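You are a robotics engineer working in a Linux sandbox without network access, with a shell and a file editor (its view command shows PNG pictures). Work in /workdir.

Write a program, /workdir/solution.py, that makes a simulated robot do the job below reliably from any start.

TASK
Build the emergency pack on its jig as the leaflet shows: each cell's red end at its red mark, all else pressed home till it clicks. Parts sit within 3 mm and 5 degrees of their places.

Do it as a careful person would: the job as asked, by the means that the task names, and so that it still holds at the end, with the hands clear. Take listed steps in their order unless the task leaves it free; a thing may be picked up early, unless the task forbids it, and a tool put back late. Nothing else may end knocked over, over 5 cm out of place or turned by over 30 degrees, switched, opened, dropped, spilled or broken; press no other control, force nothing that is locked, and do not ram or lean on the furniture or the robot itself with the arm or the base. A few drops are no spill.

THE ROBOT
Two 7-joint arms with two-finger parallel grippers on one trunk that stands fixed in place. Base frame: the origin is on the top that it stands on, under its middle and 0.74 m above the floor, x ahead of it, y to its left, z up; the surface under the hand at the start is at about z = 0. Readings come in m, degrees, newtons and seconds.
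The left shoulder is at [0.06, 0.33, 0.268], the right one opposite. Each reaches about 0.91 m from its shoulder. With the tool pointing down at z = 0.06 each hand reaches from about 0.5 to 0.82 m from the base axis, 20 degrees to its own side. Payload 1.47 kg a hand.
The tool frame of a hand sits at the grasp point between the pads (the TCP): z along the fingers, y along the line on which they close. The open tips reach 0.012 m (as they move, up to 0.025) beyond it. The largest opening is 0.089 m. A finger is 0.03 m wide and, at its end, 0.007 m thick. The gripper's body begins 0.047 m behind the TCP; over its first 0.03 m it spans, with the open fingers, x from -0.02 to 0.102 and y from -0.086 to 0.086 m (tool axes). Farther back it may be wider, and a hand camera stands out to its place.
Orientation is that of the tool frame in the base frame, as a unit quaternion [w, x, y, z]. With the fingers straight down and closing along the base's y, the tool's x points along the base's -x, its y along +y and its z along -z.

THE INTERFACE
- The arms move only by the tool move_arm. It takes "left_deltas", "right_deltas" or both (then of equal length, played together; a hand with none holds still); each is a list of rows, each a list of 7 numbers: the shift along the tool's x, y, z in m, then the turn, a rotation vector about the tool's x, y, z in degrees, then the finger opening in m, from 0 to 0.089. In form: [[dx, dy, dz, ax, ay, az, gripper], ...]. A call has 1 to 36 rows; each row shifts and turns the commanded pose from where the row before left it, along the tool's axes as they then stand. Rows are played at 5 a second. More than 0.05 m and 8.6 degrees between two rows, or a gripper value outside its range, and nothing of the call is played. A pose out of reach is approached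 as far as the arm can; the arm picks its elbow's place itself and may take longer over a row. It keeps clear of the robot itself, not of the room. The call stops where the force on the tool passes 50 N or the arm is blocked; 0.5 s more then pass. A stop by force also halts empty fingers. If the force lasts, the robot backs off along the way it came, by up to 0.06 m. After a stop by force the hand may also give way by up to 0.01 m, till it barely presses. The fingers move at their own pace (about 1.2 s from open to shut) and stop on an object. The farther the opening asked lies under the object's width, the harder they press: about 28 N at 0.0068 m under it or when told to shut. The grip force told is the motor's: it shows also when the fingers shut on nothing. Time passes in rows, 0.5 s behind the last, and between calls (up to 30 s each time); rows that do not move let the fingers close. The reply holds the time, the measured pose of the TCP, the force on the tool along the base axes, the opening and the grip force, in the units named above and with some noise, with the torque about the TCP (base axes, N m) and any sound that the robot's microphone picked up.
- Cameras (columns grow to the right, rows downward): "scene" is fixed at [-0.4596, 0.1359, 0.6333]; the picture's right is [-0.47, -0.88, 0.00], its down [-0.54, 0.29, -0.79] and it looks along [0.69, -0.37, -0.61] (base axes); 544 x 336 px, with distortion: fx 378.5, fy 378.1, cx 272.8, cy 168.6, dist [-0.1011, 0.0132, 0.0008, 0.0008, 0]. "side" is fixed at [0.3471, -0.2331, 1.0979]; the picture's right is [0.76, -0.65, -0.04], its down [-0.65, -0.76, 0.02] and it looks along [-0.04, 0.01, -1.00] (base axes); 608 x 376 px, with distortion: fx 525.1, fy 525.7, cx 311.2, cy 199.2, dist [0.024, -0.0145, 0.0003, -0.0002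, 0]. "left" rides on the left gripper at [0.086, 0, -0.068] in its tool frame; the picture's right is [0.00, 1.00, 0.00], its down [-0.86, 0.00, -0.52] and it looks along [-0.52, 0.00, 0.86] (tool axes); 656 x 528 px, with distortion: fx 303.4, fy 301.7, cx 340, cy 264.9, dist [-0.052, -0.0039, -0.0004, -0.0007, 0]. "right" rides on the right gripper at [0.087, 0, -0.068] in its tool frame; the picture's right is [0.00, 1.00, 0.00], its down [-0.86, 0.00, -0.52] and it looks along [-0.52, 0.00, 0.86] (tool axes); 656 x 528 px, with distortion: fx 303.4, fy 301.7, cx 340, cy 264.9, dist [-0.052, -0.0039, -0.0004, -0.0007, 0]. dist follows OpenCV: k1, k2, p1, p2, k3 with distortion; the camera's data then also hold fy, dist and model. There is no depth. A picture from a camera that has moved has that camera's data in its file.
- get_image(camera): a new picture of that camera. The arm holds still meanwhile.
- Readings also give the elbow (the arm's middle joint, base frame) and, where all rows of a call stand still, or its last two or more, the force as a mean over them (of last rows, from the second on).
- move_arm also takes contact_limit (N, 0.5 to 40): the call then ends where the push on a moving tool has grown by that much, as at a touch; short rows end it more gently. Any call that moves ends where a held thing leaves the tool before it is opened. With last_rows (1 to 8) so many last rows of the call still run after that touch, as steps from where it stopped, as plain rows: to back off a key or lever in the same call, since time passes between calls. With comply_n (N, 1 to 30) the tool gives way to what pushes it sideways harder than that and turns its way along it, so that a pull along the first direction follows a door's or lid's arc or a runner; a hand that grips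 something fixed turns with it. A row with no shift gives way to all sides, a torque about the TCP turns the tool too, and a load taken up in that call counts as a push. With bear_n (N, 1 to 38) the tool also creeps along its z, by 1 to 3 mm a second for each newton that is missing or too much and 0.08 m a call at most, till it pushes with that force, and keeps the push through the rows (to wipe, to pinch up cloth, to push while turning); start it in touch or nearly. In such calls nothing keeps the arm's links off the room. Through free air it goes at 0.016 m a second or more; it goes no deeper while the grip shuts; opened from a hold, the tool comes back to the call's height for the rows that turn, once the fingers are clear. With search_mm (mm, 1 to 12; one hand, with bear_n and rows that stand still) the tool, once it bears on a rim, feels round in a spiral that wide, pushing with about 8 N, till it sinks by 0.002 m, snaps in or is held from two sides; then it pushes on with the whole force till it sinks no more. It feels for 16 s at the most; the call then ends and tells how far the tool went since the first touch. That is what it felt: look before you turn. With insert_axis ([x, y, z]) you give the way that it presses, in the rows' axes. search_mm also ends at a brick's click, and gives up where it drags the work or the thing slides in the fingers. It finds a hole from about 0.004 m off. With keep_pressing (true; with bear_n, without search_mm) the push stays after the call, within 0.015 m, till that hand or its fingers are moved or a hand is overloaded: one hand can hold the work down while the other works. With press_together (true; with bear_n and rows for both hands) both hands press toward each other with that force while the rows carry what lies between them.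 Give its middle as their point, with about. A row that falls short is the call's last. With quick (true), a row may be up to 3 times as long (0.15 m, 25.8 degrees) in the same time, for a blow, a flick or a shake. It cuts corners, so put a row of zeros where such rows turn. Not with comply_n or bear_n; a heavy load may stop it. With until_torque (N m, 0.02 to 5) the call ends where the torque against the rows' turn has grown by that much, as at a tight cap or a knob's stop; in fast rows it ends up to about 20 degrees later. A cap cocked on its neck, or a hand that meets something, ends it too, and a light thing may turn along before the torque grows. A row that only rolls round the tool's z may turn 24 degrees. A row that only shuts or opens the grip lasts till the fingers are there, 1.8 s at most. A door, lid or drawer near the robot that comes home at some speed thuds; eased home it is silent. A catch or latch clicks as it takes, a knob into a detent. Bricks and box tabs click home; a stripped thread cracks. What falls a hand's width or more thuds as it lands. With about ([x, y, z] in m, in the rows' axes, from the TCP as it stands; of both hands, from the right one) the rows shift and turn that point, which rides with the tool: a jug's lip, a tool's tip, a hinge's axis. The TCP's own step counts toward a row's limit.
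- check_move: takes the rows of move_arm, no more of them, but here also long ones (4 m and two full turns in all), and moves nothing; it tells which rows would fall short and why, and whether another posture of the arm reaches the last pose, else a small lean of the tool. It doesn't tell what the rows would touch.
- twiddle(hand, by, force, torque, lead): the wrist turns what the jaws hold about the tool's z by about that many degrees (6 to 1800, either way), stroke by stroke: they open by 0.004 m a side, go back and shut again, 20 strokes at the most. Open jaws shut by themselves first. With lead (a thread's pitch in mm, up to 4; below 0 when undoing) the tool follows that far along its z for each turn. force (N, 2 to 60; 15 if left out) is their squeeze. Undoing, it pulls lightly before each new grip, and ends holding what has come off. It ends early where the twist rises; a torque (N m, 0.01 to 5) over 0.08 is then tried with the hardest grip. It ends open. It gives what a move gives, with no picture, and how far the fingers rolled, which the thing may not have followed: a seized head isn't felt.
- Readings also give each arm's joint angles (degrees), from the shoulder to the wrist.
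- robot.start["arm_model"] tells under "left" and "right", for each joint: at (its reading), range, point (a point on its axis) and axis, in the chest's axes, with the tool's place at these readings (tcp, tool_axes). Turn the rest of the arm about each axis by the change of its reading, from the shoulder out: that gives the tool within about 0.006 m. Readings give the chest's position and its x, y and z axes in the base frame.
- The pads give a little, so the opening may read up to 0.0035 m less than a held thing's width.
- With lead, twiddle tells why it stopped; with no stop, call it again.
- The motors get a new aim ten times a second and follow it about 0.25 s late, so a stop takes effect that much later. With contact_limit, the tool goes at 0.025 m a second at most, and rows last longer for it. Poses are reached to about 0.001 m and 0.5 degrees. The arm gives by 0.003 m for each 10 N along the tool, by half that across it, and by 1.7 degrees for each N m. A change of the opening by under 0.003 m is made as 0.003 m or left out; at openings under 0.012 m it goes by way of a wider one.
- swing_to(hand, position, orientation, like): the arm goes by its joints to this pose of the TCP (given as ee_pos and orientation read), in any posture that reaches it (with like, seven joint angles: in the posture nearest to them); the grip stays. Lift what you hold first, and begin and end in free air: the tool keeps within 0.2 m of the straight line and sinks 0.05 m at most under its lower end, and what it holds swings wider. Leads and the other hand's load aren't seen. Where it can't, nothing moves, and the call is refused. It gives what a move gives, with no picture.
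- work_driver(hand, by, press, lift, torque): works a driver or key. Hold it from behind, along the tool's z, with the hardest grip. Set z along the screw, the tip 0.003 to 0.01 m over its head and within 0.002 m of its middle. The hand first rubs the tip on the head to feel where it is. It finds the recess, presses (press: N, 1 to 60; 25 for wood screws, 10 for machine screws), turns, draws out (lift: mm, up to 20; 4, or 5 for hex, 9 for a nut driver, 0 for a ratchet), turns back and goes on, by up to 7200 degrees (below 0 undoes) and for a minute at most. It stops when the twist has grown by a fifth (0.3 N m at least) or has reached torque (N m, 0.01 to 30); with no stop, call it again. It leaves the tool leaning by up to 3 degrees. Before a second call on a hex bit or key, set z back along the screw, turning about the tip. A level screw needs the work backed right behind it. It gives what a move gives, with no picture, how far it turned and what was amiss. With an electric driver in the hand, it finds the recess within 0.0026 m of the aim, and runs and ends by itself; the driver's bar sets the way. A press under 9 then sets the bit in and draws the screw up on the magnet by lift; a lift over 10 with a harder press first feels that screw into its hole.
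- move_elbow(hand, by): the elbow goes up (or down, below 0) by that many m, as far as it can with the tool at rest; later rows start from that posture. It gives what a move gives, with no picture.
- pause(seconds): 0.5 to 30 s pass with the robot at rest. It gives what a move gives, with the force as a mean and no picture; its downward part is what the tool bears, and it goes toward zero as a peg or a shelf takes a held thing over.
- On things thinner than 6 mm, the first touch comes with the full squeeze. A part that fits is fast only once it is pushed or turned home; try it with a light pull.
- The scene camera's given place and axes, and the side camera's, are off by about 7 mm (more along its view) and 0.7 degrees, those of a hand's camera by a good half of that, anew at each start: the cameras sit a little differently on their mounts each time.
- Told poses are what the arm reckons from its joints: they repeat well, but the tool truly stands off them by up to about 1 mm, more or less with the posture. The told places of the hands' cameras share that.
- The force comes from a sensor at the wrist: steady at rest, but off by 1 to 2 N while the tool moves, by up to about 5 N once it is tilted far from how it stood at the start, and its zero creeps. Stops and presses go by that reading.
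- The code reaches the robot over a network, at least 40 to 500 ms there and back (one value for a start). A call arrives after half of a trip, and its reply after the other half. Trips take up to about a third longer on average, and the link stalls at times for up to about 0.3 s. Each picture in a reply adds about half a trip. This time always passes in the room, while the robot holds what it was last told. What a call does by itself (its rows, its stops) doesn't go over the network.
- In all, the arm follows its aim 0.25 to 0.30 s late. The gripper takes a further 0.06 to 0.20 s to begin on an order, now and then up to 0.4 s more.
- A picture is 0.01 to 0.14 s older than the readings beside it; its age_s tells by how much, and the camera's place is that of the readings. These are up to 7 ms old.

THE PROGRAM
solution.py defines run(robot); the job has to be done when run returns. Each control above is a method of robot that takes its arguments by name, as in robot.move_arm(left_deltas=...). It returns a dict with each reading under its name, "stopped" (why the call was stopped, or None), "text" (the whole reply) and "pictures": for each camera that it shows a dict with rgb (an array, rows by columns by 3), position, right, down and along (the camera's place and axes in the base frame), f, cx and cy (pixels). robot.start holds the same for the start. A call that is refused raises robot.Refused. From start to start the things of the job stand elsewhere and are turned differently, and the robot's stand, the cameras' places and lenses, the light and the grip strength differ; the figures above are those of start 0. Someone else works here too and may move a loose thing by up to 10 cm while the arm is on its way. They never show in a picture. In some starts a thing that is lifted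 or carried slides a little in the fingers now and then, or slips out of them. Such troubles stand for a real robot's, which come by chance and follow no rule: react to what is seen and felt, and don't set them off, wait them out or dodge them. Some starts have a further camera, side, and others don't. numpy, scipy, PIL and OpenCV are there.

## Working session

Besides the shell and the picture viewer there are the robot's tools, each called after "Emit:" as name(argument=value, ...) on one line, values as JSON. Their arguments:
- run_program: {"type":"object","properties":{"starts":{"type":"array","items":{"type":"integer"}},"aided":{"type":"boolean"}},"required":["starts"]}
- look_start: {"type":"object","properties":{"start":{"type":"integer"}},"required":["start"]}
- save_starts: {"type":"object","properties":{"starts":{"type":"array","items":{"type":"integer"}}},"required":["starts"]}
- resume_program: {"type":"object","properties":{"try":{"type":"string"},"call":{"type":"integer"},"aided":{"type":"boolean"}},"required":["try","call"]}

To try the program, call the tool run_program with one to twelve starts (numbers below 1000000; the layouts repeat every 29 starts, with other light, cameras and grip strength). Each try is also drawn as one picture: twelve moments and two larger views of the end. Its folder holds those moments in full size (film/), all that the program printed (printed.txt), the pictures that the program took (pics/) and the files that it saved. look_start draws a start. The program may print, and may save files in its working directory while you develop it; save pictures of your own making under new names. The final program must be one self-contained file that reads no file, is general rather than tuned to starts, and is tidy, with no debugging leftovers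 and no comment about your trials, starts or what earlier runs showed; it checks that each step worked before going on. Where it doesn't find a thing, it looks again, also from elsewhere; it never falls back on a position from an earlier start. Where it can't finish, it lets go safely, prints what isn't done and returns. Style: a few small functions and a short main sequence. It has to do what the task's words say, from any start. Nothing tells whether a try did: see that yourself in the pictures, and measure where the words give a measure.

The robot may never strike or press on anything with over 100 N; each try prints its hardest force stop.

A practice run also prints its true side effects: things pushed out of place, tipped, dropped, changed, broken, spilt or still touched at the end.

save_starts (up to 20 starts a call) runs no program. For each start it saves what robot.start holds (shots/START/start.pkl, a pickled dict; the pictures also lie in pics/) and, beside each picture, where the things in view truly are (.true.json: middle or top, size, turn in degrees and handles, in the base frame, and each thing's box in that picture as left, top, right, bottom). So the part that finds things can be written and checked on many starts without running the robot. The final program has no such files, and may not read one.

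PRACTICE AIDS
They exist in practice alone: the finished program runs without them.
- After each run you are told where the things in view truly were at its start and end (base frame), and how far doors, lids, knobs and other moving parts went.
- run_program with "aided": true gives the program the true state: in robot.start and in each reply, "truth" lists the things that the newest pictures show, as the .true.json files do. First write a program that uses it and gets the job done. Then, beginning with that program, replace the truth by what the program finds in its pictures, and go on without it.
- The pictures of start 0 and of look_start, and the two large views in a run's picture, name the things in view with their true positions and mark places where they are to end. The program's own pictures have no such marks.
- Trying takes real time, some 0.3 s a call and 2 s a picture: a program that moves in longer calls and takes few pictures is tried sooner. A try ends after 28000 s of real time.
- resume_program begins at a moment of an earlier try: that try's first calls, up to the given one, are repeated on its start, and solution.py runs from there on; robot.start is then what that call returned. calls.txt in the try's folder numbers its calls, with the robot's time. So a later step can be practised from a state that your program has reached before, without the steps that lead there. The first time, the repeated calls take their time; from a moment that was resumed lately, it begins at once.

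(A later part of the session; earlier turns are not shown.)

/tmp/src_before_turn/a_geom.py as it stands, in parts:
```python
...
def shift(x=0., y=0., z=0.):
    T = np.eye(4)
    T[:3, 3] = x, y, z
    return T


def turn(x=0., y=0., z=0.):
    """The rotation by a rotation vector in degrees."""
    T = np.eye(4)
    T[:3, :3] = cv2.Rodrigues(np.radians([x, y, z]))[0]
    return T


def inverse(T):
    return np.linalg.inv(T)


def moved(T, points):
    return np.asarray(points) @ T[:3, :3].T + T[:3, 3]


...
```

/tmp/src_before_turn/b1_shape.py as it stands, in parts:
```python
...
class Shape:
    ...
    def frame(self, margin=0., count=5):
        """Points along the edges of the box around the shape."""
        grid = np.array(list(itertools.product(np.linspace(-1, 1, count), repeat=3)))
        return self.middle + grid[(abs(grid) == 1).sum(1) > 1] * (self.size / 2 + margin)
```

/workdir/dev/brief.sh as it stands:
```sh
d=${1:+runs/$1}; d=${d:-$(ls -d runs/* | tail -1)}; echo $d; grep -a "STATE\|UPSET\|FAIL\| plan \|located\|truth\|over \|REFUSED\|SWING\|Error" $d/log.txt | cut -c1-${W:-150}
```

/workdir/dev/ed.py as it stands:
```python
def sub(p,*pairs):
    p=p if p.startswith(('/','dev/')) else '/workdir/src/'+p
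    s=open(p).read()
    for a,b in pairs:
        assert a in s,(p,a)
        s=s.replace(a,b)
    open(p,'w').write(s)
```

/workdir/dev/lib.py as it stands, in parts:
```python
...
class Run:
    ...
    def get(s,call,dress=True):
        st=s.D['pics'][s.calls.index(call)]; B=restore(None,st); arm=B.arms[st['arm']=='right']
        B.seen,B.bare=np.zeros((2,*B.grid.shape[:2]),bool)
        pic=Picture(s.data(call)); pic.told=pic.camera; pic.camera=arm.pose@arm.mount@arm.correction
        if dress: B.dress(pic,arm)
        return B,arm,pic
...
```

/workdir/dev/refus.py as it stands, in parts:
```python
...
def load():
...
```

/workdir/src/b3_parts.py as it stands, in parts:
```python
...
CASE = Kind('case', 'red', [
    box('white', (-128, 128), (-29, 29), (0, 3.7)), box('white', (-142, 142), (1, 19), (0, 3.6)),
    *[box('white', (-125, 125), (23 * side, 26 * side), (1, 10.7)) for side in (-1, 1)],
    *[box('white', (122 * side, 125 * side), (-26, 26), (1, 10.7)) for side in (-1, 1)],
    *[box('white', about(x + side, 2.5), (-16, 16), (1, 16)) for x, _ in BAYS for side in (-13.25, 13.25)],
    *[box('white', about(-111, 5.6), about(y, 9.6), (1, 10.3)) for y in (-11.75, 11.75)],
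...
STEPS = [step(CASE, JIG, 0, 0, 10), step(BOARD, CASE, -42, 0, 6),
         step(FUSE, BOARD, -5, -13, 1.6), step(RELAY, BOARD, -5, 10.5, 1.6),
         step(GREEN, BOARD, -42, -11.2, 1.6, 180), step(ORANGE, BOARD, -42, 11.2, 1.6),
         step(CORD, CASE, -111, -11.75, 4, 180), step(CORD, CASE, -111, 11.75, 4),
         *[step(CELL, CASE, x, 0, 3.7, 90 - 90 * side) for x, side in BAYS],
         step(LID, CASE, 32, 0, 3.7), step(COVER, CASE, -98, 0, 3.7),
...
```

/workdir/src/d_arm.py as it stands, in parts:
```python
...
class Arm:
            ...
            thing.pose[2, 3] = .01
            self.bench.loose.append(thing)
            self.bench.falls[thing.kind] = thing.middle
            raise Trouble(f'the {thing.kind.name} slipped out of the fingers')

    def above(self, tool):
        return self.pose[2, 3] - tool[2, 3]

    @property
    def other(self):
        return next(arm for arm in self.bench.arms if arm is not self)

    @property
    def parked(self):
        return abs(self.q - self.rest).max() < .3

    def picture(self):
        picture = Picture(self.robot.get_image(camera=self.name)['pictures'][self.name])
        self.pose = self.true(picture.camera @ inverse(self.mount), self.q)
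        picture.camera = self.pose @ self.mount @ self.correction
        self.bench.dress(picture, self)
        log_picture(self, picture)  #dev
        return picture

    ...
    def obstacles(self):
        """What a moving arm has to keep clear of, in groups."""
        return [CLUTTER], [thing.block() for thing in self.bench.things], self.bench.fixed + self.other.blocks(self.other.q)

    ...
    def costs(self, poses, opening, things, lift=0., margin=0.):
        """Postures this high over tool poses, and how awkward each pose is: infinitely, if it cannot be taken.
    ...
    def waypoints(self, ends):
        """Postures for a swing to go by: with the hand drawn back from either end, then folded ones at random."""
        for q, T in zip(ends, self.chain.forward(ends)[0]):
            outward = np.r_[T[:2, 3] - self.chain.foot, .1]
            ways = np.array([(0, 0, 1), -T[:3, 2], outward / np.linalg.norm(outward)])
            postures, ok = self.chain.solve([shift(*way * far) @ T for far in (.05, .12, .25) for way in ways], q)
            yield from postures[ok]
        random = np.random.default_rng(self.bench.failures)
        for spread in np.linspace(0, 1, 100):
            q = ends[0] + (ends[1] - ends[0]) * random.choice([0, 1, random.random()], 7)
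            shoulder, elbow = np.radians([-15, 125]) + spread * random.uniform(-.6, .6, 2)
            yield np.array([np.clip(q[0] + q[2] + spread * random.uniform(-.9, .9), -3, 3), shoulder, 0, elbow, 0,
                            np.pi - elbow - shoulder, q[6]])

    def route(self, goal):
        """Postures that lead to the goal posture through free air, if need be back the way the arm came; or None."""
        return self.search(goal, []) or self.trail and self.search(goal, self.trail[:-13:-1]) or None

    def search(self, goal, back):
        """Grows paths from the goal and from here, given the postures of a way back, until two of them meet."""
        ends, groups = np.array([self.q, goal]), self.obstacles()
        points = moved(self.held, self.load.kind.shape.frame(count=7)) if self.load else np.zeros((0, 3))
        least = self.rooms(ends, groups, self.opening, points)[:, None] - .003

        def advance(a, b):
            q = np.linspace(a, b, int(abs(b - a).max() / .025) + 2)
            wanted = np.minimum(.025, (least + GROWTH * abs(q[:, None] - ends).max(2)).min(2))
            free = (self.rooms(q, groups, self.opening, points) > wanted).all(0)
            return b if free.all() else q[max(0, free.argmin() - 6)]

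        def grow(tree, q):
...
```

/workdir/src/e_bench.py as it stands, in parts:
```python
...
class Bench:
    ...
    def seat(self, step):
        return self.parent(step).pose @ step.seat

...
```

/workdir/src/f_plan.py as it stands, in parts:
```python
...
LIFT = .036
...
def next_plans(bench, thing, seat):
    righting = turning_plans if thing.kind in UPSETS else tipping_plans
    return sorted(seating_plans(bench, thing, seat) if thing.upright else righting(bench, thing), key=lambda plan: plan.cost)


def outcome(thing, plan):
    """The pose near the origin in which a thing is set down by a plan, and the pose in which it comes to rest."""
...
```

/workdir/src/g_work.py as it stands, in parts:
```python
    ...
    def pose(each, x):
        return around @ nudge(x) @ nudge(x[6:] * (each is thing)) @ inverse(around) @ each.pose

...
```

```bash
cd /workdir; ./r <<'E'
from ed import *
sub('d_arm.py',('''        for spread in np.linspace(0, 1, 100):
''','''        fold = np.radians([-15, 125 - 150 * (self.carried[:, 2].max(initial=.04) - .04)])  # higher with a hanging load
        for spread in np.linspace(0, 1, 100):
'''),('np.radians([-15, 125]) + spread','fold + spread'),
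('''        ends, groups = np.array([self.q, goal]), self.obstacles()
        points = moved(self.held, self.load.kind.shape.frame(count=7)) if self.load else np.zeros((0, 3))
''','''        ends, groups, points = np.array([self.q, goal]), self.obstacles(), self.carried
'''),
('''    def picture(self):
''','''    @property
    def carried(self):
        """Points round the held thing, in the tool frame."""
        return moved(self.held, self.load.kind.shape.frame(count=7)) if self.load else np.zeros((0, 3))

    def picture(self):
'''))
E
./r <<'E'
from lib import *
R=Run(48,185)
B,arm,pic=R.get(76)
t=[t for t in B.loose if t.kind is CASE][0]
p=[p for p in next_plans(B,t,B.seat(STEPS[0])) if p.arm is arm][0]
posed,ended=outcome(t,p)
arm.opening=0
arm.q=arm.costs([t.pose@p.grasp],0,[],LIFT,-1)[0][0]
arm.load,arm.held=t,inverse(p.grasp); B.loose.remove(t)
for yaw in range(30,100,30):
    goal=shift(.30965,.27958)@turn(z=yaw)@shift(-posed[0,3],-posed[1,3])@posed
    g,c=arm.costs([goal@p.grasp],0,[],LIFT,-1); g=g[0]
    t0=time.time(); r=arm.route(g); print(yaw,r and len(r),round(time.time()-t0))
E
python3 dev/build.py maxfail=3 stop=2 resume=045_start185:38 extra=dev/x_upset.py
```

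```text
30 4 4
60 4 5
90 3 6
2304 lines
```

Emit:
resume_program(try="045_start185", call=38, aided=true)

```text
start 185: the program ran to its end; ended at 268 s after 109 calls; force stops 0; side effects: none; picture: runs/049_start185/film.png
truly, at the start (base frame, m): white pack case middle [0.299, -0.188, 0.008], turned -39.0 degrees; charger board middle [-0.017, -0.14, 0.01], turned 74.0 degrees; yellow cell middle [0.449, -0.331, 0.015], turned -41.0 degrees; yellow cell middle [0.485, -0.363, 0.015], turned -41.0 degrees; yellow cell middle [0.522, -0.394, 0.015], turned -41.0 degrees; blue relay middle [0.137, -0.154, 0.009], turned -5.0 degrees; red fuse middle [0.258, 0.124, 0.006], turned -109.0 degrees; orange mains terminal middle [0.391, -0.01, 0.007], turned 46.0 degrees; green lamp terminal middle [0.219, -0.234, 0.007], turned 126.0 degrees; cord grip middle [0.478, -0.053, 0.006], turned -143.0 degrees; cord grip middle [0.114, -0.227, 0.006], turned -49.0 degrees; long pack lid middle [0.707, -0.327, 0.015], turned 51.0 degrees; grey terminal cover middle [0.52, -0.529, 0.015], turned -168.0 degrees; red test button middle [0.558, -0.086, 0.007], turned 85.0 degrees; green charge lens middle [0.589, -0.309, 0.007], turned -83.0 degrees; emergency pack leaflet middle [0.587, 0.066, 0.133], turned -43.0 degrees
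truly, at the end (base frame, m): white pack case middle [0.362, -0.11, 0.018], turned -41.0 degrees; charger board middle [0.33, -0.082, 0.026], turned -41.0 degrees; yellow cell middle [0.449, -0.331, 0.015], turned -41.0 degrees; yellow cell middle [0.485, -0.363, 0.015], turned -41.0 degrees; yellow cell middle [0.522, -0.394, 0.015], turned -41.0 degrees; blue relay middle [0.137, -0.154, 0.009], turned -5.0 degrees; red fuse middle [0.258, 0.124, 0.006], turned -109.0 degrees; orange mains terminal middle [0.391, -0.01, 0.007], turned 46.0 degrees; green lamp terminal middle [0.219, -0.234, 0.007], turned 126.0 degrees; cord grip middle [0.478, -0.053, 0.006], turned -143.0 degrees; cord grip middle [0.114, -0.227, 0.006], turned -49.0 degrees; long pack lid middle [0.707, -0.327, 0.015], turned 51.0 degrees; grey terminal cover middle [0.52, -0.529, 0.015], turned -168.0 degrees; red test button middle [0.558, -0.086, 0.007], turned 85.0 degrees; green charge lens middle [0.589, -0.309, 0.007], turned -83.0 degrees; emergency pack leaflet middle [0.587, 0.066, 0.133], turned -43.0 degrees
Trying again: upset for practice.
calls 147 t 267.5 cpu 24
```

```bash
cd /workdir; W=130 dev/brief.sh | tail -n +10
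```

```text
[69] truth white pack case [ 0.31 -0.61  1.17] yaw 101.0 101.06 tilt 179
[69] plan case turn left 2.9 at [ 360.69 -420.39    5.83] pitch 60.0 [309.66 279.57  88.86]
[74] over case [1.22 0.02] 0.94 0.98
[75] truth white pack case [0.27 0.61 1.17] yaw 101.0 101.09 tilt 179
[94] located case [301.56 268.93   8.29] from seat [-294.78  246.7    -9.71] [ -0.97   1.08 -94.41] 1.74 False
[94] truth white pack case [ 0.44  0.07 -0.29] yaw -135.0 -135.4 tilt 0
[96] plan case seat left 0.5 at [301.96 269.71   8.  ] pitch -0.0 
[101] over case [0.81 0.05] 0.74 0.91
[102] truth white pack case [0.22 0.08 0.  ] yaw -135.0 -135.43 tilt 0
[120] truth white pack case [-0.16  0.5  -0.  ] yaw -41.0 -40.98 tilt 0
[120] STATE 1 board t 221.3 cpu 17.49
[124] NO UPSET board 0
[124] plan board seat left 2.14 at [ -16.97 -139.5     9.4 ] pitch -12.0 
[129] over board [0.11 0.07] 0.81 0.88
[130] truth charger board [ 0.01 -0.6   0.6 ] yaw 74.0 73.86 tilt 0
[147] truth charger board [-0.45  0.95  0.6 ] yaw -41.0 -40.98 tilt 0
[147] STATE 2 fuse t 267.5 cpu 23.51
```

```bash
cd /workdir; python3 dev/build.py maxfail=4 stop=2 resume=045_start190:95 extra=dev/x_upset.py
```

```text
2304 lines
```

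Emit:
resume_program(try="045_start190", call=95, aided=true)

```text
start 190: the program ran to its end; ended at 268 s after 64 calls; force stops 0; side effects: none; picture: runs/050_start190/film.png
truly, at the start (base frame, m): white pack case middle [0.125, 0.076, 0.008], turned -83.0 degrees; charger board middle [0.366, 0.278, 0.01], turned 69.0 degrees; yellow cell middle [0.254, -0.232, 0.015], turned -87.0 degrees; yellow cell middle [0.256, -0.28, 0.015], turned -87.0 degrees; yellow cell middle [0.258, -0.328, 0.015], turned -87.0 degrees; blue relay middle [0.233, 0.224, 0.009], turned 18.0 degrees; red fuse middle [0.235, 0.316, 0.006], turned 41.0 degrees; orange mains terminal middle [0.228, 0.174, 0.007], turned -127.0 degrees; green lamp terminal middle [0.212, 0.001, 0.007], turned 57.0 degrees; cord grip middle [0.435, 0.032, 0.006], turned 169.0 degrees; cord grip middle [0.192, 0.12, 0.006], turned 40.0 degrees; long pack lid middle [0.488, -0.343, 0.015], turned -146.0 degrees; grey terminal cover middle [0.205, -0.132, 0.015], turned -103.0 degrees; red test button middle [0.499, -0.219, 0.007], turned -103.0 degrees; green charge lens middle [0.171, -0.335, 0.007], turned 10.0 degrees; emergency pack leaflet middle [0.63, 0.033, 0.133], turned -86.0 degrees
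truly, at the end (base frame, m): white pack case middle [0.353, -0.016, 0.018], turned -87.0 degrees; charger board middle [0.351, 0.026, 0.026], turned -87.0 degrees; yellow cell middle [0.254, -0.232, 0.015], turned -87.0 degrees; yellow cell middle [0.256, -0.28, 0.015], turned -87.0 degrees; yellow cell middle [0.258, -0.328, 0.015], turned -87.0 degrees; blue relay middle [0.233, 0.224, 0.009], turned 18.0 degrees; red fuse middle [0.235, 0.316, 0.006], turned 41.0 degrees; orange mains terminal middle [0.228, 0.174, 0.007], turned -127.0 degrees; green lamp terminal middle [0.212, 0.001, 0.007], turned 57.0 degrees; cord grip middle [0.435, 0.032, 0.006], turned 169.0 degrees; cord grip middle [0.192, 0.12, 0.006], turned 40.0 degrees; long pack lid middle [0.488, -0.343, 0.015], turned -146.0 degrees; grey terminal cover middle [0.205, -0.132, 0.015], turned -103.0 degrees; red test button middle [0.499, -0.219, 0.007], turned -103.0 degrees; green charge lens middle [0.171, -0.335, 0.007], turned 10.0 degrees; emergency pack leaflet middle [0.63, 0.033, 0.133], turned -86.0 degrees
Trying again: upset for practice.
Trying again: upset for practice.
calls 158 t 267.7 cpu 18
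```

```bash
cd /workdir; W=110 dev/brief.sh; python3 dev/build.py maxfail=4 stop=13 resume=045_start185:553 extra=dev/x_upset.py
```

```text
runs/050_start190
[95] STATE 1 board t 0.0 cpu 0.28
[99] UPSET board 0 50.05
[103] over board [0.39 0.1 ] 0.75 0.74
[104] truth charger board [ 0.47 -0.15  6.99] yaw 69.0 68.52 tilt 0
[108] REFUSED it found no way there; nothing moved [-23.3  10.9 -10.7 101.7  23.5 101.6  31.6] [ -42.57   47.0
[110] SWING left [-0.23 -9.58 -3.5   6.38  0.27 -7.37 16.37] stopped (left hand): the held thing left the tool
[110] UPSET FAILED the board slipped out of the fingers
[110] FAILURE 1 upset for practice
[117] located board [352.83 235.22   9.77] from seat [-209.39   11.33  -15.63] [ -0.55   0.22 -13.52] 1.36 Fal
[117] truth charger board [ 0.17 -0.22  0.23] yaw -101.0 -100.69 tilt 0
[119] UPSET board 1 57.11
[123] over board [0.74 0.08] 0.8 0.88
[124] truth charger board [-1.27  0.89  6.1 ] yaw -101.0 -100.84 tilt 0
[127] UPSET FAILED the fingers did not close on the board
[128] FAILURE 2 upset for practice
[135] located board [337.24 237.34   9.08] from seat [-212.28   -4.04  -16.32] [  0.06   0.28 -11.67] 1.28 Fal
[135] truth charger board [-0.24 -0.34  0.92] yaw -99.0 -98.84 tilt 0
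[137] plan board seat left 0.0 at [337.25 237.44   9.4 ] pitch -0.0 
[141] over board [0.54 0.02] 0.72 0.74
[142] truth charger board [-0.51  0.04  0.6 ] yaw -99.0 -98.62 tilt 0
[158] truth charger board [-0.75  0.44  0.6 ] yaw -87.0 -87.18 tilt 0
[158] STATE 2 fuse t 267.7 cpu 17.88
2304 lines
```

Emit:
resume_program(try="045_start185", call=553, aided=true)

```text
start 185: the program ran to its end; ended at 1234 s after 135 calls; force stops 0; side effects: none; picture: runs/051_start185/film.png
truly, at the start (base frame, m): white pack case middle [0.299, -0.188, 0.008], turned -39.0 degrees; charger board middle [-0.017, -0.14, 0.01], turned 74.0 degrees; yellow cell middle [0.449, -0.331, 0.015], turned -41.0 degrees; yellow cell middle [0.485, -0.363, 0.015], turned -41.0 degrees; yellow cell middle [0.522, -0.394, 0.015], turned -41.0 degrees; blue relay middle [0.137, -0.154, 0.009], turned -5.0 degrees; red fuse middle [0.258, 0.124, 0.006], turned -109.0 degrees; orange mains terminal middle [0.391, -0.01, 0.007], turned 46.0 degrees; green lamp terminal middle [0.219, -0.234, 0.007], turned 126.0 degrees; cord grip middle [0.478, -0.053, 0.006], turned -143.0 degrees; cord grip middle [0.114, -0.227, 0.006], turned -49.0 degrees; long pack lid middle [0.707, -0.327, 0.015], turned 51.0 degrees; grey terminal cover middle [0.52, -0.529, 0.015], turned -168.0 degrees; red test button middle [0.558, -0.086, 0.007], turned 85.0 degrees; green charge lens middle [0.589, -0.309, 0.007], turned -83.0 degrees; emergency pack leaflet middle [0.587, 0.066, 0.133], turned -43.0 degrees
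truly, at the end (base frame, m): white pack case middle [0.362, -0.111, 0.018], turned -41.0 degrees; charger board middle [0.33, -0.083, 0.026], turned -41.0 degrees; yellow cell middle [0.345, -0.247, 0.012], turned 82.0 degrees; blue relay middle [0.333, -0.072, 0.027], turned -42.0 degrees; red fuse middle [0.318, -0.09, 0.026], turned 139.0 degrees; orange mains terminal middle [0.306, -0.047, 0.026], turned 139.0 degrees; green lamp terminal middle [0.291, -0.064, 0.026], turned -40.0 degrees; cord grip middle [0.286, -0.029, 0.023], turned 139.0 degrees; cord grip middle [0.271, -0.047, 0.023], turned -41.0 degrees; long pack lid middle [0.386, -0.132, 0.029], turned -41.0 degrees; grey terminal cover middle [0.583, -0.511, 0.015], turned 146.0 degrees; red test button middle [0.558, -0.086, 0.007], turned 85.0 degrees
Trying again: upset for practice.
Trying again: upset for practice.
Trying again: upset for practice.
Trying again: upset for practice.
calls 686 t 1234.3 cpu 26
```

```bash
cd /workdir; W=110 dev/brief.sh
```

```text
runs/051_start185
[553] STATE 11 lid t 0.0 cpu 1.06
[557] UPSET lid 1 40.07
[561] over lid [0.71 0.11] 0.87 0.97
[562] truth long pack lid [0.45 0.23 0.  ] yaw 51.0 50.97 tilt 0
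[565] REFUSED it found no way there; nothing moved [ -24.    35.9    1.7  109.9   84.    55.5 -139.7] [-31.28 
[572] FAILURE 1 upset for practice
[579] located lid [ 676.16 -369.73   13.09] from seat [375.    10.31  14.39] [117.02 136.39  -0.12] 1.24 False
[579] truth long pack lid [-0.16  0.73  1.91] yaw 58.0 57.76 tilt 180
[579] plan lid turn right 0.77 at [ 676.16 -369.73   13.09] pitch 40.0 [ 733.15 -350.34   82.94]
[583] over lid [0.09 0.1 ] 0.86 0.82
[584] truth long pack lid [-0.15  0.81  1.91] yaw 58.0 57.66 tilt 180
[587] REFUSED it found no way there; nothing moved [ -23.8   32.8    2.5  106.5   55.7   48.  -120.9] [-24.96 
[601] located lid [ 725.81 -363.85   13.9 ] from seat [408.64  47.21 -14.8 ] [-0.01  0.25 98.73] 1.75 False
[601] truth long pack lid [ 0.19 -0.15  1.1 ] yaw 58.0 57.75 tilt 0
[603] UPSET lid 0 22.14
[607] over lid [2.7  0.18] 0.6 0.81
[609] over lid [0.29 0.22] 0.59 0.77
[610] truth long pack lid [1.09 2.14 0.  ] yaw 58.0 57.75 tilt 0
[619] FAILURE 2 upset for practice
[628] located lid [ 748.65 -370.82   13.89] from seat [430.28  56.77 -14.81] [ -1.07   0.44 -49.21] 1.72 False
[628] truth long pack lid [0.35 0.82 1.11] yaw -90.0 -90.2 tilt 0
[630] plan lid seat right 0.0 at [ 748.81 -370.36   15.  ] pitch -0.0 
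[634] over lid [2.1  0.07] 0.63 0.56
[635] truth long pack lid [-0.28  2.4   0.  ] yaw -90.0 -90.09 tilt 0
[652] truth long pack lid [-0.32 -0.51  0.3 ] yaw -41.0 -40.98 tilt 0
[652] STATE 12 cover t 1175.7 cpu 19.08
[657] UPSET cover 1 60.03
[662] over cover [3.22 4.52] 0.31 0.17
[662] UPSET FAILED the cover is no longer where it was seen
[663] FAILURE 3 upset for practice
[670] located cover [ 520.55 -528.54   14.36] from seat [ 491.74 -211.33  -14.31] [   0.75    1.5  -127.21] 1.
[670] truth grey terminal cover [-0.55 -0.46  0.64] yaw -168.0 -168.21 tilt 0
[672] UPSET cover 0 18.18
[676] over cover [1.07 0.06] 0.54 0.63
[677] truth grey terminal cover [-0.72 -0.17  0.03] yaw -168.0 -168.03 tilt 0
[686] FAILURE 4 upset for practice
```

```bash
cd /workdir && ls src dev runs | head -120 && wc -l src/*.py && python3 dev/build.py maxfail=14 && tail -5 solution.py
```

```text
dev:
base.py
brief.sh
build.py
caleval.py
caleval2.py
calib.py
cam.py
dims.py
ed.py
explore.py
explore2.py
fing0.py
fing1.py
fingers.pkl
holdtest.py
hooks.py
idtest.py
jigtest.py
kin.py
lib.py
m1.pkl
m1.py
m2.py
m3.py
mont.py
nolog.py
plantest.py
prestest.py
prestest2.py
probe.py
refit.py
refus.py
rel.py
seatstat.py
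show.sh
sockdata.py
sockview.py
truth25.py
turntest.py
why.py
why2.py
x1.py
x2.py
x_probe.py
x_upset.py
x_wall.py

runs:
024_start0
024_start12
024_start14
024_start2
024_start6
024_start9
025_start25
026_start1
026_start21
027_start10
027_start11
027_start22
027_start28
027_start5
027_start8
028_start10
029_start11
030_start13
030_start16
030_start17
030_start18
030_start3
030_start7
031_start19
031_start20
031_start24
031_start26
031_start27
031_start47
035_start24
036_start24
036_start47
037_start47
038_start24
038_start47
039_start147
039_start153
039_start163
039_start165
039_start169
039_start172
040_start147
041_start147
041_start153
041_start157
041_start158
041_start159
041_start172
042_start174
042_start175
042_start177
042_start178
042_start179
042_start180
043_start181
043_start183
045_start183
045_start184
045_start185
045_start189
045_start190
045_start191
046_start190
047_start185
048_start185
049_start185
050_start190
051_start185

src:
a_geom.py
    85 src/a_geom.py
   103 src/b1_shape.py
   227 src/b2_see.py
   145 src/b3_parts.py
   222 src/b4_find.py
   166 src/c_kin.py
   254 src/d_arm.py
   374 src/e_bench.py
   166 src/f_plan.py
   319 src/g_work.py
  2061 total
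2267 lines
        load.pose[2, 3] = .01
        bench.loose.append(load)
        raise Trouble('dropped for practice')
    return _line_up(bench, arm, step)
DEV['maxfail'] = 14
```

Emit:
run_program(starts=[193,195,196,197,199,200], aided=true)

```text
start 193: the program ran to its end; ended at 2273 s after 1217 calls; force stops 0; side effects: none; picture: runs/052_start193/film.png
truly, at the start (base frame, m): white pack case middle [0.263, -0.007, 0.008], turned -84.0 degrees; charger board middle [0.301, 0.243, 0.01], turned 180.0 degrees; yellow cell middle [0.275, -0.214, 0.015], turned -84.0 degrees; yellow cell middle [0.28, -0.262, 0.015], turned -84.0 degrees; yellow cell middle [0.285, -0.31, 0.015], turned -84.0 degrees; blue relay middle [0.485, 0.298, 0.009], turned 130.0 degrees; red fuse middle [0.235, 0.333, 0.006], turned -33.0 degrees; orange mains terminal middle [0.389, 0.259, 0.007], turned 153.0 degrees; green lamp terminal middle [0.141, 0.239, 0.007], turned -93.0 degrees; cord grip middle [0.481, 0.088, 0.006], turned 166.0 degrees; cord grip middle [0.16, -0.017, 0.006], turned 155.0 degrees; long pack lid middle [0.458, -0.215, 0.015], turned 72.0 degrees; grey terminal cover middle [0.2, -0.288, 0.015], turned 125.0 degrees; red test button middle [0.313, -0.424, 0.007], turned 72.0 degrees; green charge lens middle [0.366, -0.338, 0.007], turned -138.0 degrees; emergency pack leaflet middle [0.658, -0.05, 0.133], turned -76.0 degrees
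truly, at the end (base frame, m): white pack case middle [0.361, 0.007, 0.018], turned -84.0 degrees; charger board middle [0.356, 0.049, 0.026], turned -83.0 degrees; yellow cell middle [0.365, -0.027, 0.025], turned -84.0 degrees; yellow cell middle [0.368, -0.06, 0.026], turned 97.0 degrees; yellow cell middle [0.373, -0.095, 0.025], turned -84.0 degrees; blue relay middle [0.366, 0.055, 0.027], turned -83.0 degrees; red fuse middle [0.343, 0.052, 0.026], turned 96.0 degrees; orange mains terminal middle [0.363, 0.092, 0.026], turned -84.0 degrees; green lamp terminal middle [0.34, 0.089, 0.026], turned 97.0 degrees; cord grip middle [0.361, 0.118, 0.023], turned 96.0 degrees; cord grip middle [0.337, 0.116, 0.023], turned 95.0 degrees; long pack lid middle [0.364, -0.025, 0.029], turned -84.0 degrees; grey terminal cover middle [0.357, -0.511, 0.015], turned -78.0 degrees; red test button middle [0.313, -0.424, 0.007], turned 72.0 degrees; green charge lens middle [0.366, -0.338, 0.007], turned -138.0 degrees
Trying again: the orange terminal slipped out of the fingers.
Trying again: the cover slipped out of the fingers.
Trying again: the cover is no longer where it was seen.
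Trying again: no cover was found.
Trying again: no cover was found.
Trying again: no cover was found.
Stopped: no cover was found. Not fitted: cover, lens, button
calls 1213 t 2272.8 cpu 205

start 195: the program ran to its end; ended at 2549 s after 1011 calls; force stops 1, the hardest at 50 N; side effects: none; picture: runs/052_start195/film.png
truly, at the start (base frame, m): white pack case middle [0.473, -0.126, 0.008], turned -11.0 degrees; charger board middle [0.194, 0.147, 0.01], turned 145.0 degrees; yellow cell middle [0.679, -0.043, 0.015], turned 2.0 degrees; yellow cell middle [0.727, -0.041, 0.015], turned 2.0 degrees; yellow cell middle [0.775, -0.039, 0.015], turned 2.0 degrees; blue relay middle [0.552, -0.019, 0.009], turned 143.0 degrees; red fuse middle [0.51, 0.145, 0.006], turned -35.0 degrees; orange mains terminal middle [0.268, 0.053, 0.007], turned 8.0 degrees; green lamp terminal middle [0.177, 0.045, 0.007], turned 64.0 degrees; cord grip middle [0.214, -0.024, 0.006], turned -123.0 degrees; cord grip middle [0.5, 0.188, 0.006], turned -39.0 degrees; long pack lid middle [0.728, 0.239, 0.015], turned -59.0 degrees; grey terminal cover middle [0.824, -0.139, 0.015], turned 25.0 degrees; red test button middle [0.57, 0.156, 0.007], turned -172.0 degrees; green charge lens middle [0.654, 0.07, 0.007], turned 178.0 degrees; emergency pack leaflet middle [0.398, 0.338, 0.133], turned 9.0 degrees
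truly, at the end (base frame, m): white pack case middle [0.464, 0.057, 0.018], turned 3.0 degrees; charger board middle [0.422, 0.055, 0.026], turned 3.0 degrees; yellow cell middle [0.498, 0.06, 0.025], turned 3.0 degrees; yellow cell middle [0.532, 0.061, 0.025], turned -177.0 degrees; yellow cell middle [1.102, 0.001, 0.01], turned -177.0 degrees; blue relay middle [0.417, 0.065, 0.027], turned 3.0 degrees; red fuse middle [0.418, 0.042, 0.026], turned -177.0 degrees; orange mains terminal middle [0.38, 0.064, 0.026], turned 4.0 degrees; green lamp terminal middle [0.381, 0.042, 0.026], turned 3.0 degrees; cord grip middle [0.352, 0.064, 0.023], turned 3.0 degrees; cord grip middle [0.353, 0.04, 0.023], turned -178.0 degrees; long pack lid middle [0.728, 0.239, 0.015], turned -59.0 degrees; grey terminal cover middle [0.824, -0.139, 0.015], turned 25.0 degrees; red test button middle [0.57, 0.156, 0.007], turned -172.0 degrees; green charge lens middle [0.654, 0.07, 0.007], turned 178.0 degrees
Trying again: the board slipped out of the fingers.
Trying again: the cell slipped out of the fingers.
Trying again: no cell was found.
Trying again: no cell was found.
Trying again: no cell was found.
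Stopped: no cell was found. Not fitted: cell, lid, cover, lens, button
calls 998 t 2549.3 cpu 1140

start 196: the program ran to its end; ended at 1265 s after 728 calls; force stops 0; side effects: none; picture: runs/052_start196/film.png
truly, at the start (base frame, m): white pack case middle [0.246, -0.006, 0.008], turned -86.0 degrees; charger board middle [0.381, 0.405, 0.01], turned -23.0 degrees; yellow cell middle [0.262, -0.215, 0.015], turned -83.0 degrees; yellow cell middle [0.267, -0.262, 0.015], turned -83.0 degrees; yellow cell middle [0.273, -0.31, 0.015], turned -83.0 degrees; blue relay middle [0.241, 0.382, 0.009], turned 43.0 degrees; red fuse middle [0.143, 0.066, 0.006], turned 126.0 degrees; orange mains terminal middle [0.39, 0.302, 0.007], turned -147.0 degrees; green lamp terminal middle [0.111, 0.175, 0.007], turned -122.0 degrees; cord grip middle [0.258, 0.21, 0.006], turned 50.0 degrees; cord grip middle [0.298, 0.277, 0.006], turned 37.0 degrees; long pack lid middle [0.532, -0.325, 0.015], turned 127.0 degrees; grey terminal cover middle [0.145, -0.158, 0.015], turned 73.0 degrees; red test button middle [0.319, -0.408, 0.007], turned -66.0 degrees; green charge lens middle [0.349, -0.312, 0.007], turned 120.0 degrees; emergency pack leaflet middle [0.512, 0.03, 0.133], turned -84.0 degrees
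truly, at the end (base frame, m): white pack case middle [0.347, 0.006, 0.018], turned -83.0 degrees; charger board middle [0.342, 0.048, 0.026], turned -83.0 degrees; yellow cell middle [0.357, -0.095, 0.025], turned -83.0 degrees; yellow cell middle [0.351, -0.027, 0.025], turned -83.0 degrees; yellow cell middle [0.354, -0.061, 0.025], turned 97.0 degrees; blue relay middle [0.352, 0.055, 0.027], turned -83.0 degrees; red fuse middle [0.328, 0.052, 0.026], turned -83.0 degrees; orange mains terminal middle [0.348, 0.091, 0.026], turned -83.0 degrees; green lamp terminal middle [0.326, 0.089, 0.026], turned 97.0 degrees; cord grip middle [0.322, 0.115, 0.023], turned -82.0 degrees; cord grip middle [0.346, 0.118, 0.023], turned -84.0 degrees; long pack lid middle [0.35, -0.025, 0.029], turned -83.0 degrees; grey terminal cover middle [0.335, 0.104, 0.029], turned -84.0 degrees; red test button middle [0.342, 0.044, 0.047], turned -72.0 degrees; green charge lens middle [0.346, 0.01, 0.047], turned 140.0 degrees
Trying again: the board slipped out of the fingers.
Trying again: the board slipped out of the fingers.
Trying again: the cell is not in the fingers as it should be.
The pack is built.
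calls 723 t 1265.0 cpu 94

start 197: the program ran to its end; ended at 1332 s after 713 calls; force stops 0; side effects: none; picture: runs/052_start197/film.png
truly, at the start (base frame, m): white pack case middle [0.251, -0.001, 0.008], turned -87.0 degrees; charger board middle [0.355, 0.22, 0.01], turned -115.0 degrees; yellow cell middle [0.26, -0.251, 0.015], turned -86.0 degrees; yellow cell middle [0.263, -0.299, 0.015], turned -86.0 degrees; yellow cell middle [0.266, -0.347, 0.015], turned -86.0 degrees; blue relay middle [0.256, 0.224, 0.009], turned -103.0 degrees; red fuse middle [0.128, -0.081, 0.006], turned 103.0 degrees; orange mains terminal middle [0.202, 0.226, 0.007], turned -10.0 degrees; green lamp terminal middle [0.49, 0.005, 0.007], turned 100.0 degrees; cord grip middle [0.259, 0.357, 0.006], turned 50.0 degrees; cord grip middle [0.179, 0.164, 0.006], turned -100.0 degrees; long pack lid middle [0.528, -0.37, 0.015], turned -144.0 degrees; grey terminal cover middle [0.336, -0.416, 0.015], turned 119.0 degrees; red test button middle [0.159, -0.379, 0.007], turned 142.0 degrees; green charge lens middle [0.197, -0.202, 0.007], turned 69.0 degrees; emergency pack leaflet middle [0.626, 0.018, 0.133], turned -88.0 degrees
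truly, at the end (base frame, m): white pack case middle [0.355, -0.033, 0.018], turned -86.0 degrees; charger board middle [0.352, 0.008, 0.026], turned -86.0 degrees; yellow cell middle [0.363, -0.135, 0.025], turned -87.0 degrees; yellow cell middle [0.36, -0.102, 0.025], turned 94.0 degrees; yellow cell middle [0.358, -0.067, 0.025], turned -86.0 degrees; blue relay middle [0.362, 0.014, 0.027], turned -86.0 degrees; red fuse middle [0.338, 0.012, 0.026], turned 94.0 degrees; orange mains terminal middle [0.36, 0.051, 0.026], turned -86.0 degrees; green lamp terminal middle [0.338, 0.049, 0.026], turned 94.0 degrees; cord grip middle [0.359, 0.078, 0.023], turned 94.0 degrees; cord grip middle [0.336, 0.076, 0.023], turned -86.0 degrees; long pack lid middle [0.357, -0.065, 0.029], turned -86.0 degrees; grey terminal cover middle [0.348, 0.064, 0.029], turned -86.0 degrees; red test button middle [0.352, 0.005, 0.047], turned -19.0 degrees; green charge lens middle [0.355, -0.03, 0.047], turned -82.0 degrees
Trying again: the fuse is no longer where it was seen.
The pack is built.
calls 709 t 1331.7 cpu 66

start 199: the program ran to its end; ended at 1425 s after 769 calls; force stops 0; side effects: none; picture: runs/052_start199/film.png
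truly, at the start (base frame, m): white pack case middle [0.195, 0.153, 0.008], turned 92.0 degrees; charger board middle [0.463, 0.299, 0.01], turned -96.0 degrees; yellow cell middle [0.229, -0.098, 0.015], turned -94.0 degrees; yellow cell middle [0.225, -0.146, 0.015], turned -94.0 degrees; yellow cell middle [0.222, -0.194, 0.015], turned -94.0 degrees; blue relay middle [0.262, 0.0, 0.009], turned 120.0 degrees; red fuse middle [0.271, 0.075, 0.006], turned 88.0 degrees; orange mains terminal middle [0.422, 0.416, 0.007], turned -16.0 degrees; green lamp terminal middle [0.175, 0.43, 0.007], turned 166.0 degrees; cord grip middle [0.271, 0.342, 0.006], turned 132.0 degrees; cord grip middle [0.299, 0.555, 0.006], turned -144.0 degrees; long pack lid middle [0.378, -0.235, 0.015], turned -93.0 degrees; grey terminal cover middle [0.287, -0.281, 0.015], turned 110.0 degrees; red test button middle [0.494, -0.079, 0.007], turned 56.0 degrees; green charge lens middle [0.494, -0.132, 0.007], turned -151.0 degrees; emergency pack leaflet middle [0.637, 0.104, 0.133], turned -92.0 degrees
truly, at the end (base frame, m): white pack case middle [0.352, 0.104, 0.018], turned -94.0 degrees; charger board middle [0.354, 0.147, 0.026], turned -94.0 degrees; yellow cell middle [0.347, 0.002, 0.025], turned -94.0 degrees; yellow cell middle [0.35, 0.07, 0.025], turned -94.0 degrees; yellow cell middle [0.348, 0.036, 0.025], turned 86.0 degrees; blue relay middle [0.365, 0.151, 0.027], turned -93.0 degrees; red fuse middle [0.342, 0.152, 0.026], turned -94.0 degrees; orange mains terminal middle [0.368, 0.188, 0.026], turned -94.0 degrees; green lamp terminal middle [0.346, 0.189, 0.026], turned 86.0 degrees; cord grip middle [0.347, 0.216, 0.023], turned 86.0 degrees; cord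 grip middle [0.371, 0.214, 0.023], turned 86.0 degrees; long pack lid middle [0.35, 0.073, 0.029], turned -94.0 degrees; grey terminal cover middle [0.358, 0.202, 0.029], turned -94.0 degrees; red test button middle [0.354, 0.143, 0.047], turned -49.0 degrees; green charge lens middle [0.352, 0.108, 0.048], turned 69.0 degrees
Trying again: the fuse slipped out of the fingers.
Trying again: the cord grip slipped out of the fingers.
Trying again: the button slipped out of the fingers.
The pack is built.
calls 762 t 1425.3 cpu 74

start 200: the program ran to its end; ended at 1171 s after 642 calls; force stops 0; side effects: none; picture: runs/052_start200/film.png
truly, at the start (base frame, m): white pack case middle [0.199, 0.174, 0.008], turned 109.0 degrees; charger board middle [0.417, 0.395, 0.01], turned -93.0 degrees; yellow cell middle [0.245, -0.141, 0.015], turned -87.0 degrees; yellow cell middle [0.248, -0.189, 0.015], turned -87.0 degrees; yellow cell middle [0.251, -0.237, 0.015], turned -87.0 degrees; blue relay middle [0.406, 0.267, 0.009], turned 86.0 degrees; red fuse middle [0.232, 0.359, 0.006], turned -30.0 degrees; orange mains terminal middle [0.288, 0.477, 0.007], turned -19.0 degrees; green lamp terminal middle [0.31, 0.278, 0.007], turned 72.0 degrees; cord grip middle [0.446, 0.235, 0.006], turned 131.0 degrees; cord grip middle [0.419, 0.048, 0.006], turned -12.0 degrees; long pack lid middle [0.389, -0.158, 0.015], turned 170.0 degrees; grey terminal cover middle [0.457, -0.272, 0.015], turned -147.0 degrees; red test button middle [0.135, -0.082, 0.007], turned 149.0 degrees; green charge lens middle [0.198, -0.03, 0.007], turned -101.0 degrees; emergency pack leaflet middle [0.627, 0.126, 0.133], turned -95.0 degrees
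truly, at the end (base frame, m): white pack case middle [0.342, 0.076, 0.018], turned -87.0 degrees; charger board middle [0.339, 0.118, 0.026], turned -86.0 degrees; yellow cell middle [0.344, 0.043, 0.026], turned -87.0 degrees; yellow cell middle [0.346, 0.008, 0.026], turned 94.0 degrees; yellow cell middle [0.349, -0.026, 0.025], turned -87.0 degrees; blue relay middle [0.349, 0.124, 0.027], turned 93.0 degrees; red fuse middle [0.326, 0.122, 0.026], turned -86.0 degrees; orange mains terminal middle [0.347, 0.161, 0.026], turned 94.0 degrees; green lamp terminal middle [0.325, 0.159, 0.026], turned 94.0 degrees; cord grip middle [0.323, 0.186, 0.023], turned 93.0 degrees; cord grip middle [0.347, 0.188, 0.023], turned 93.0 degrees; long pack lid middle [0.344, 0.044, 0.029], turned -87.0 degrees; grey terminal cover middle [0.336, 0.174, 0.029], turned -86.0 degrees; red test button middle [0.339, 0.115, 0.047], turned 165.0 degrees; green charge lens middle [0.341, 0.079, 0.047], turned -84.0 degrees
The pack is built.
calls 641 t 1170.8 cpu 59
```

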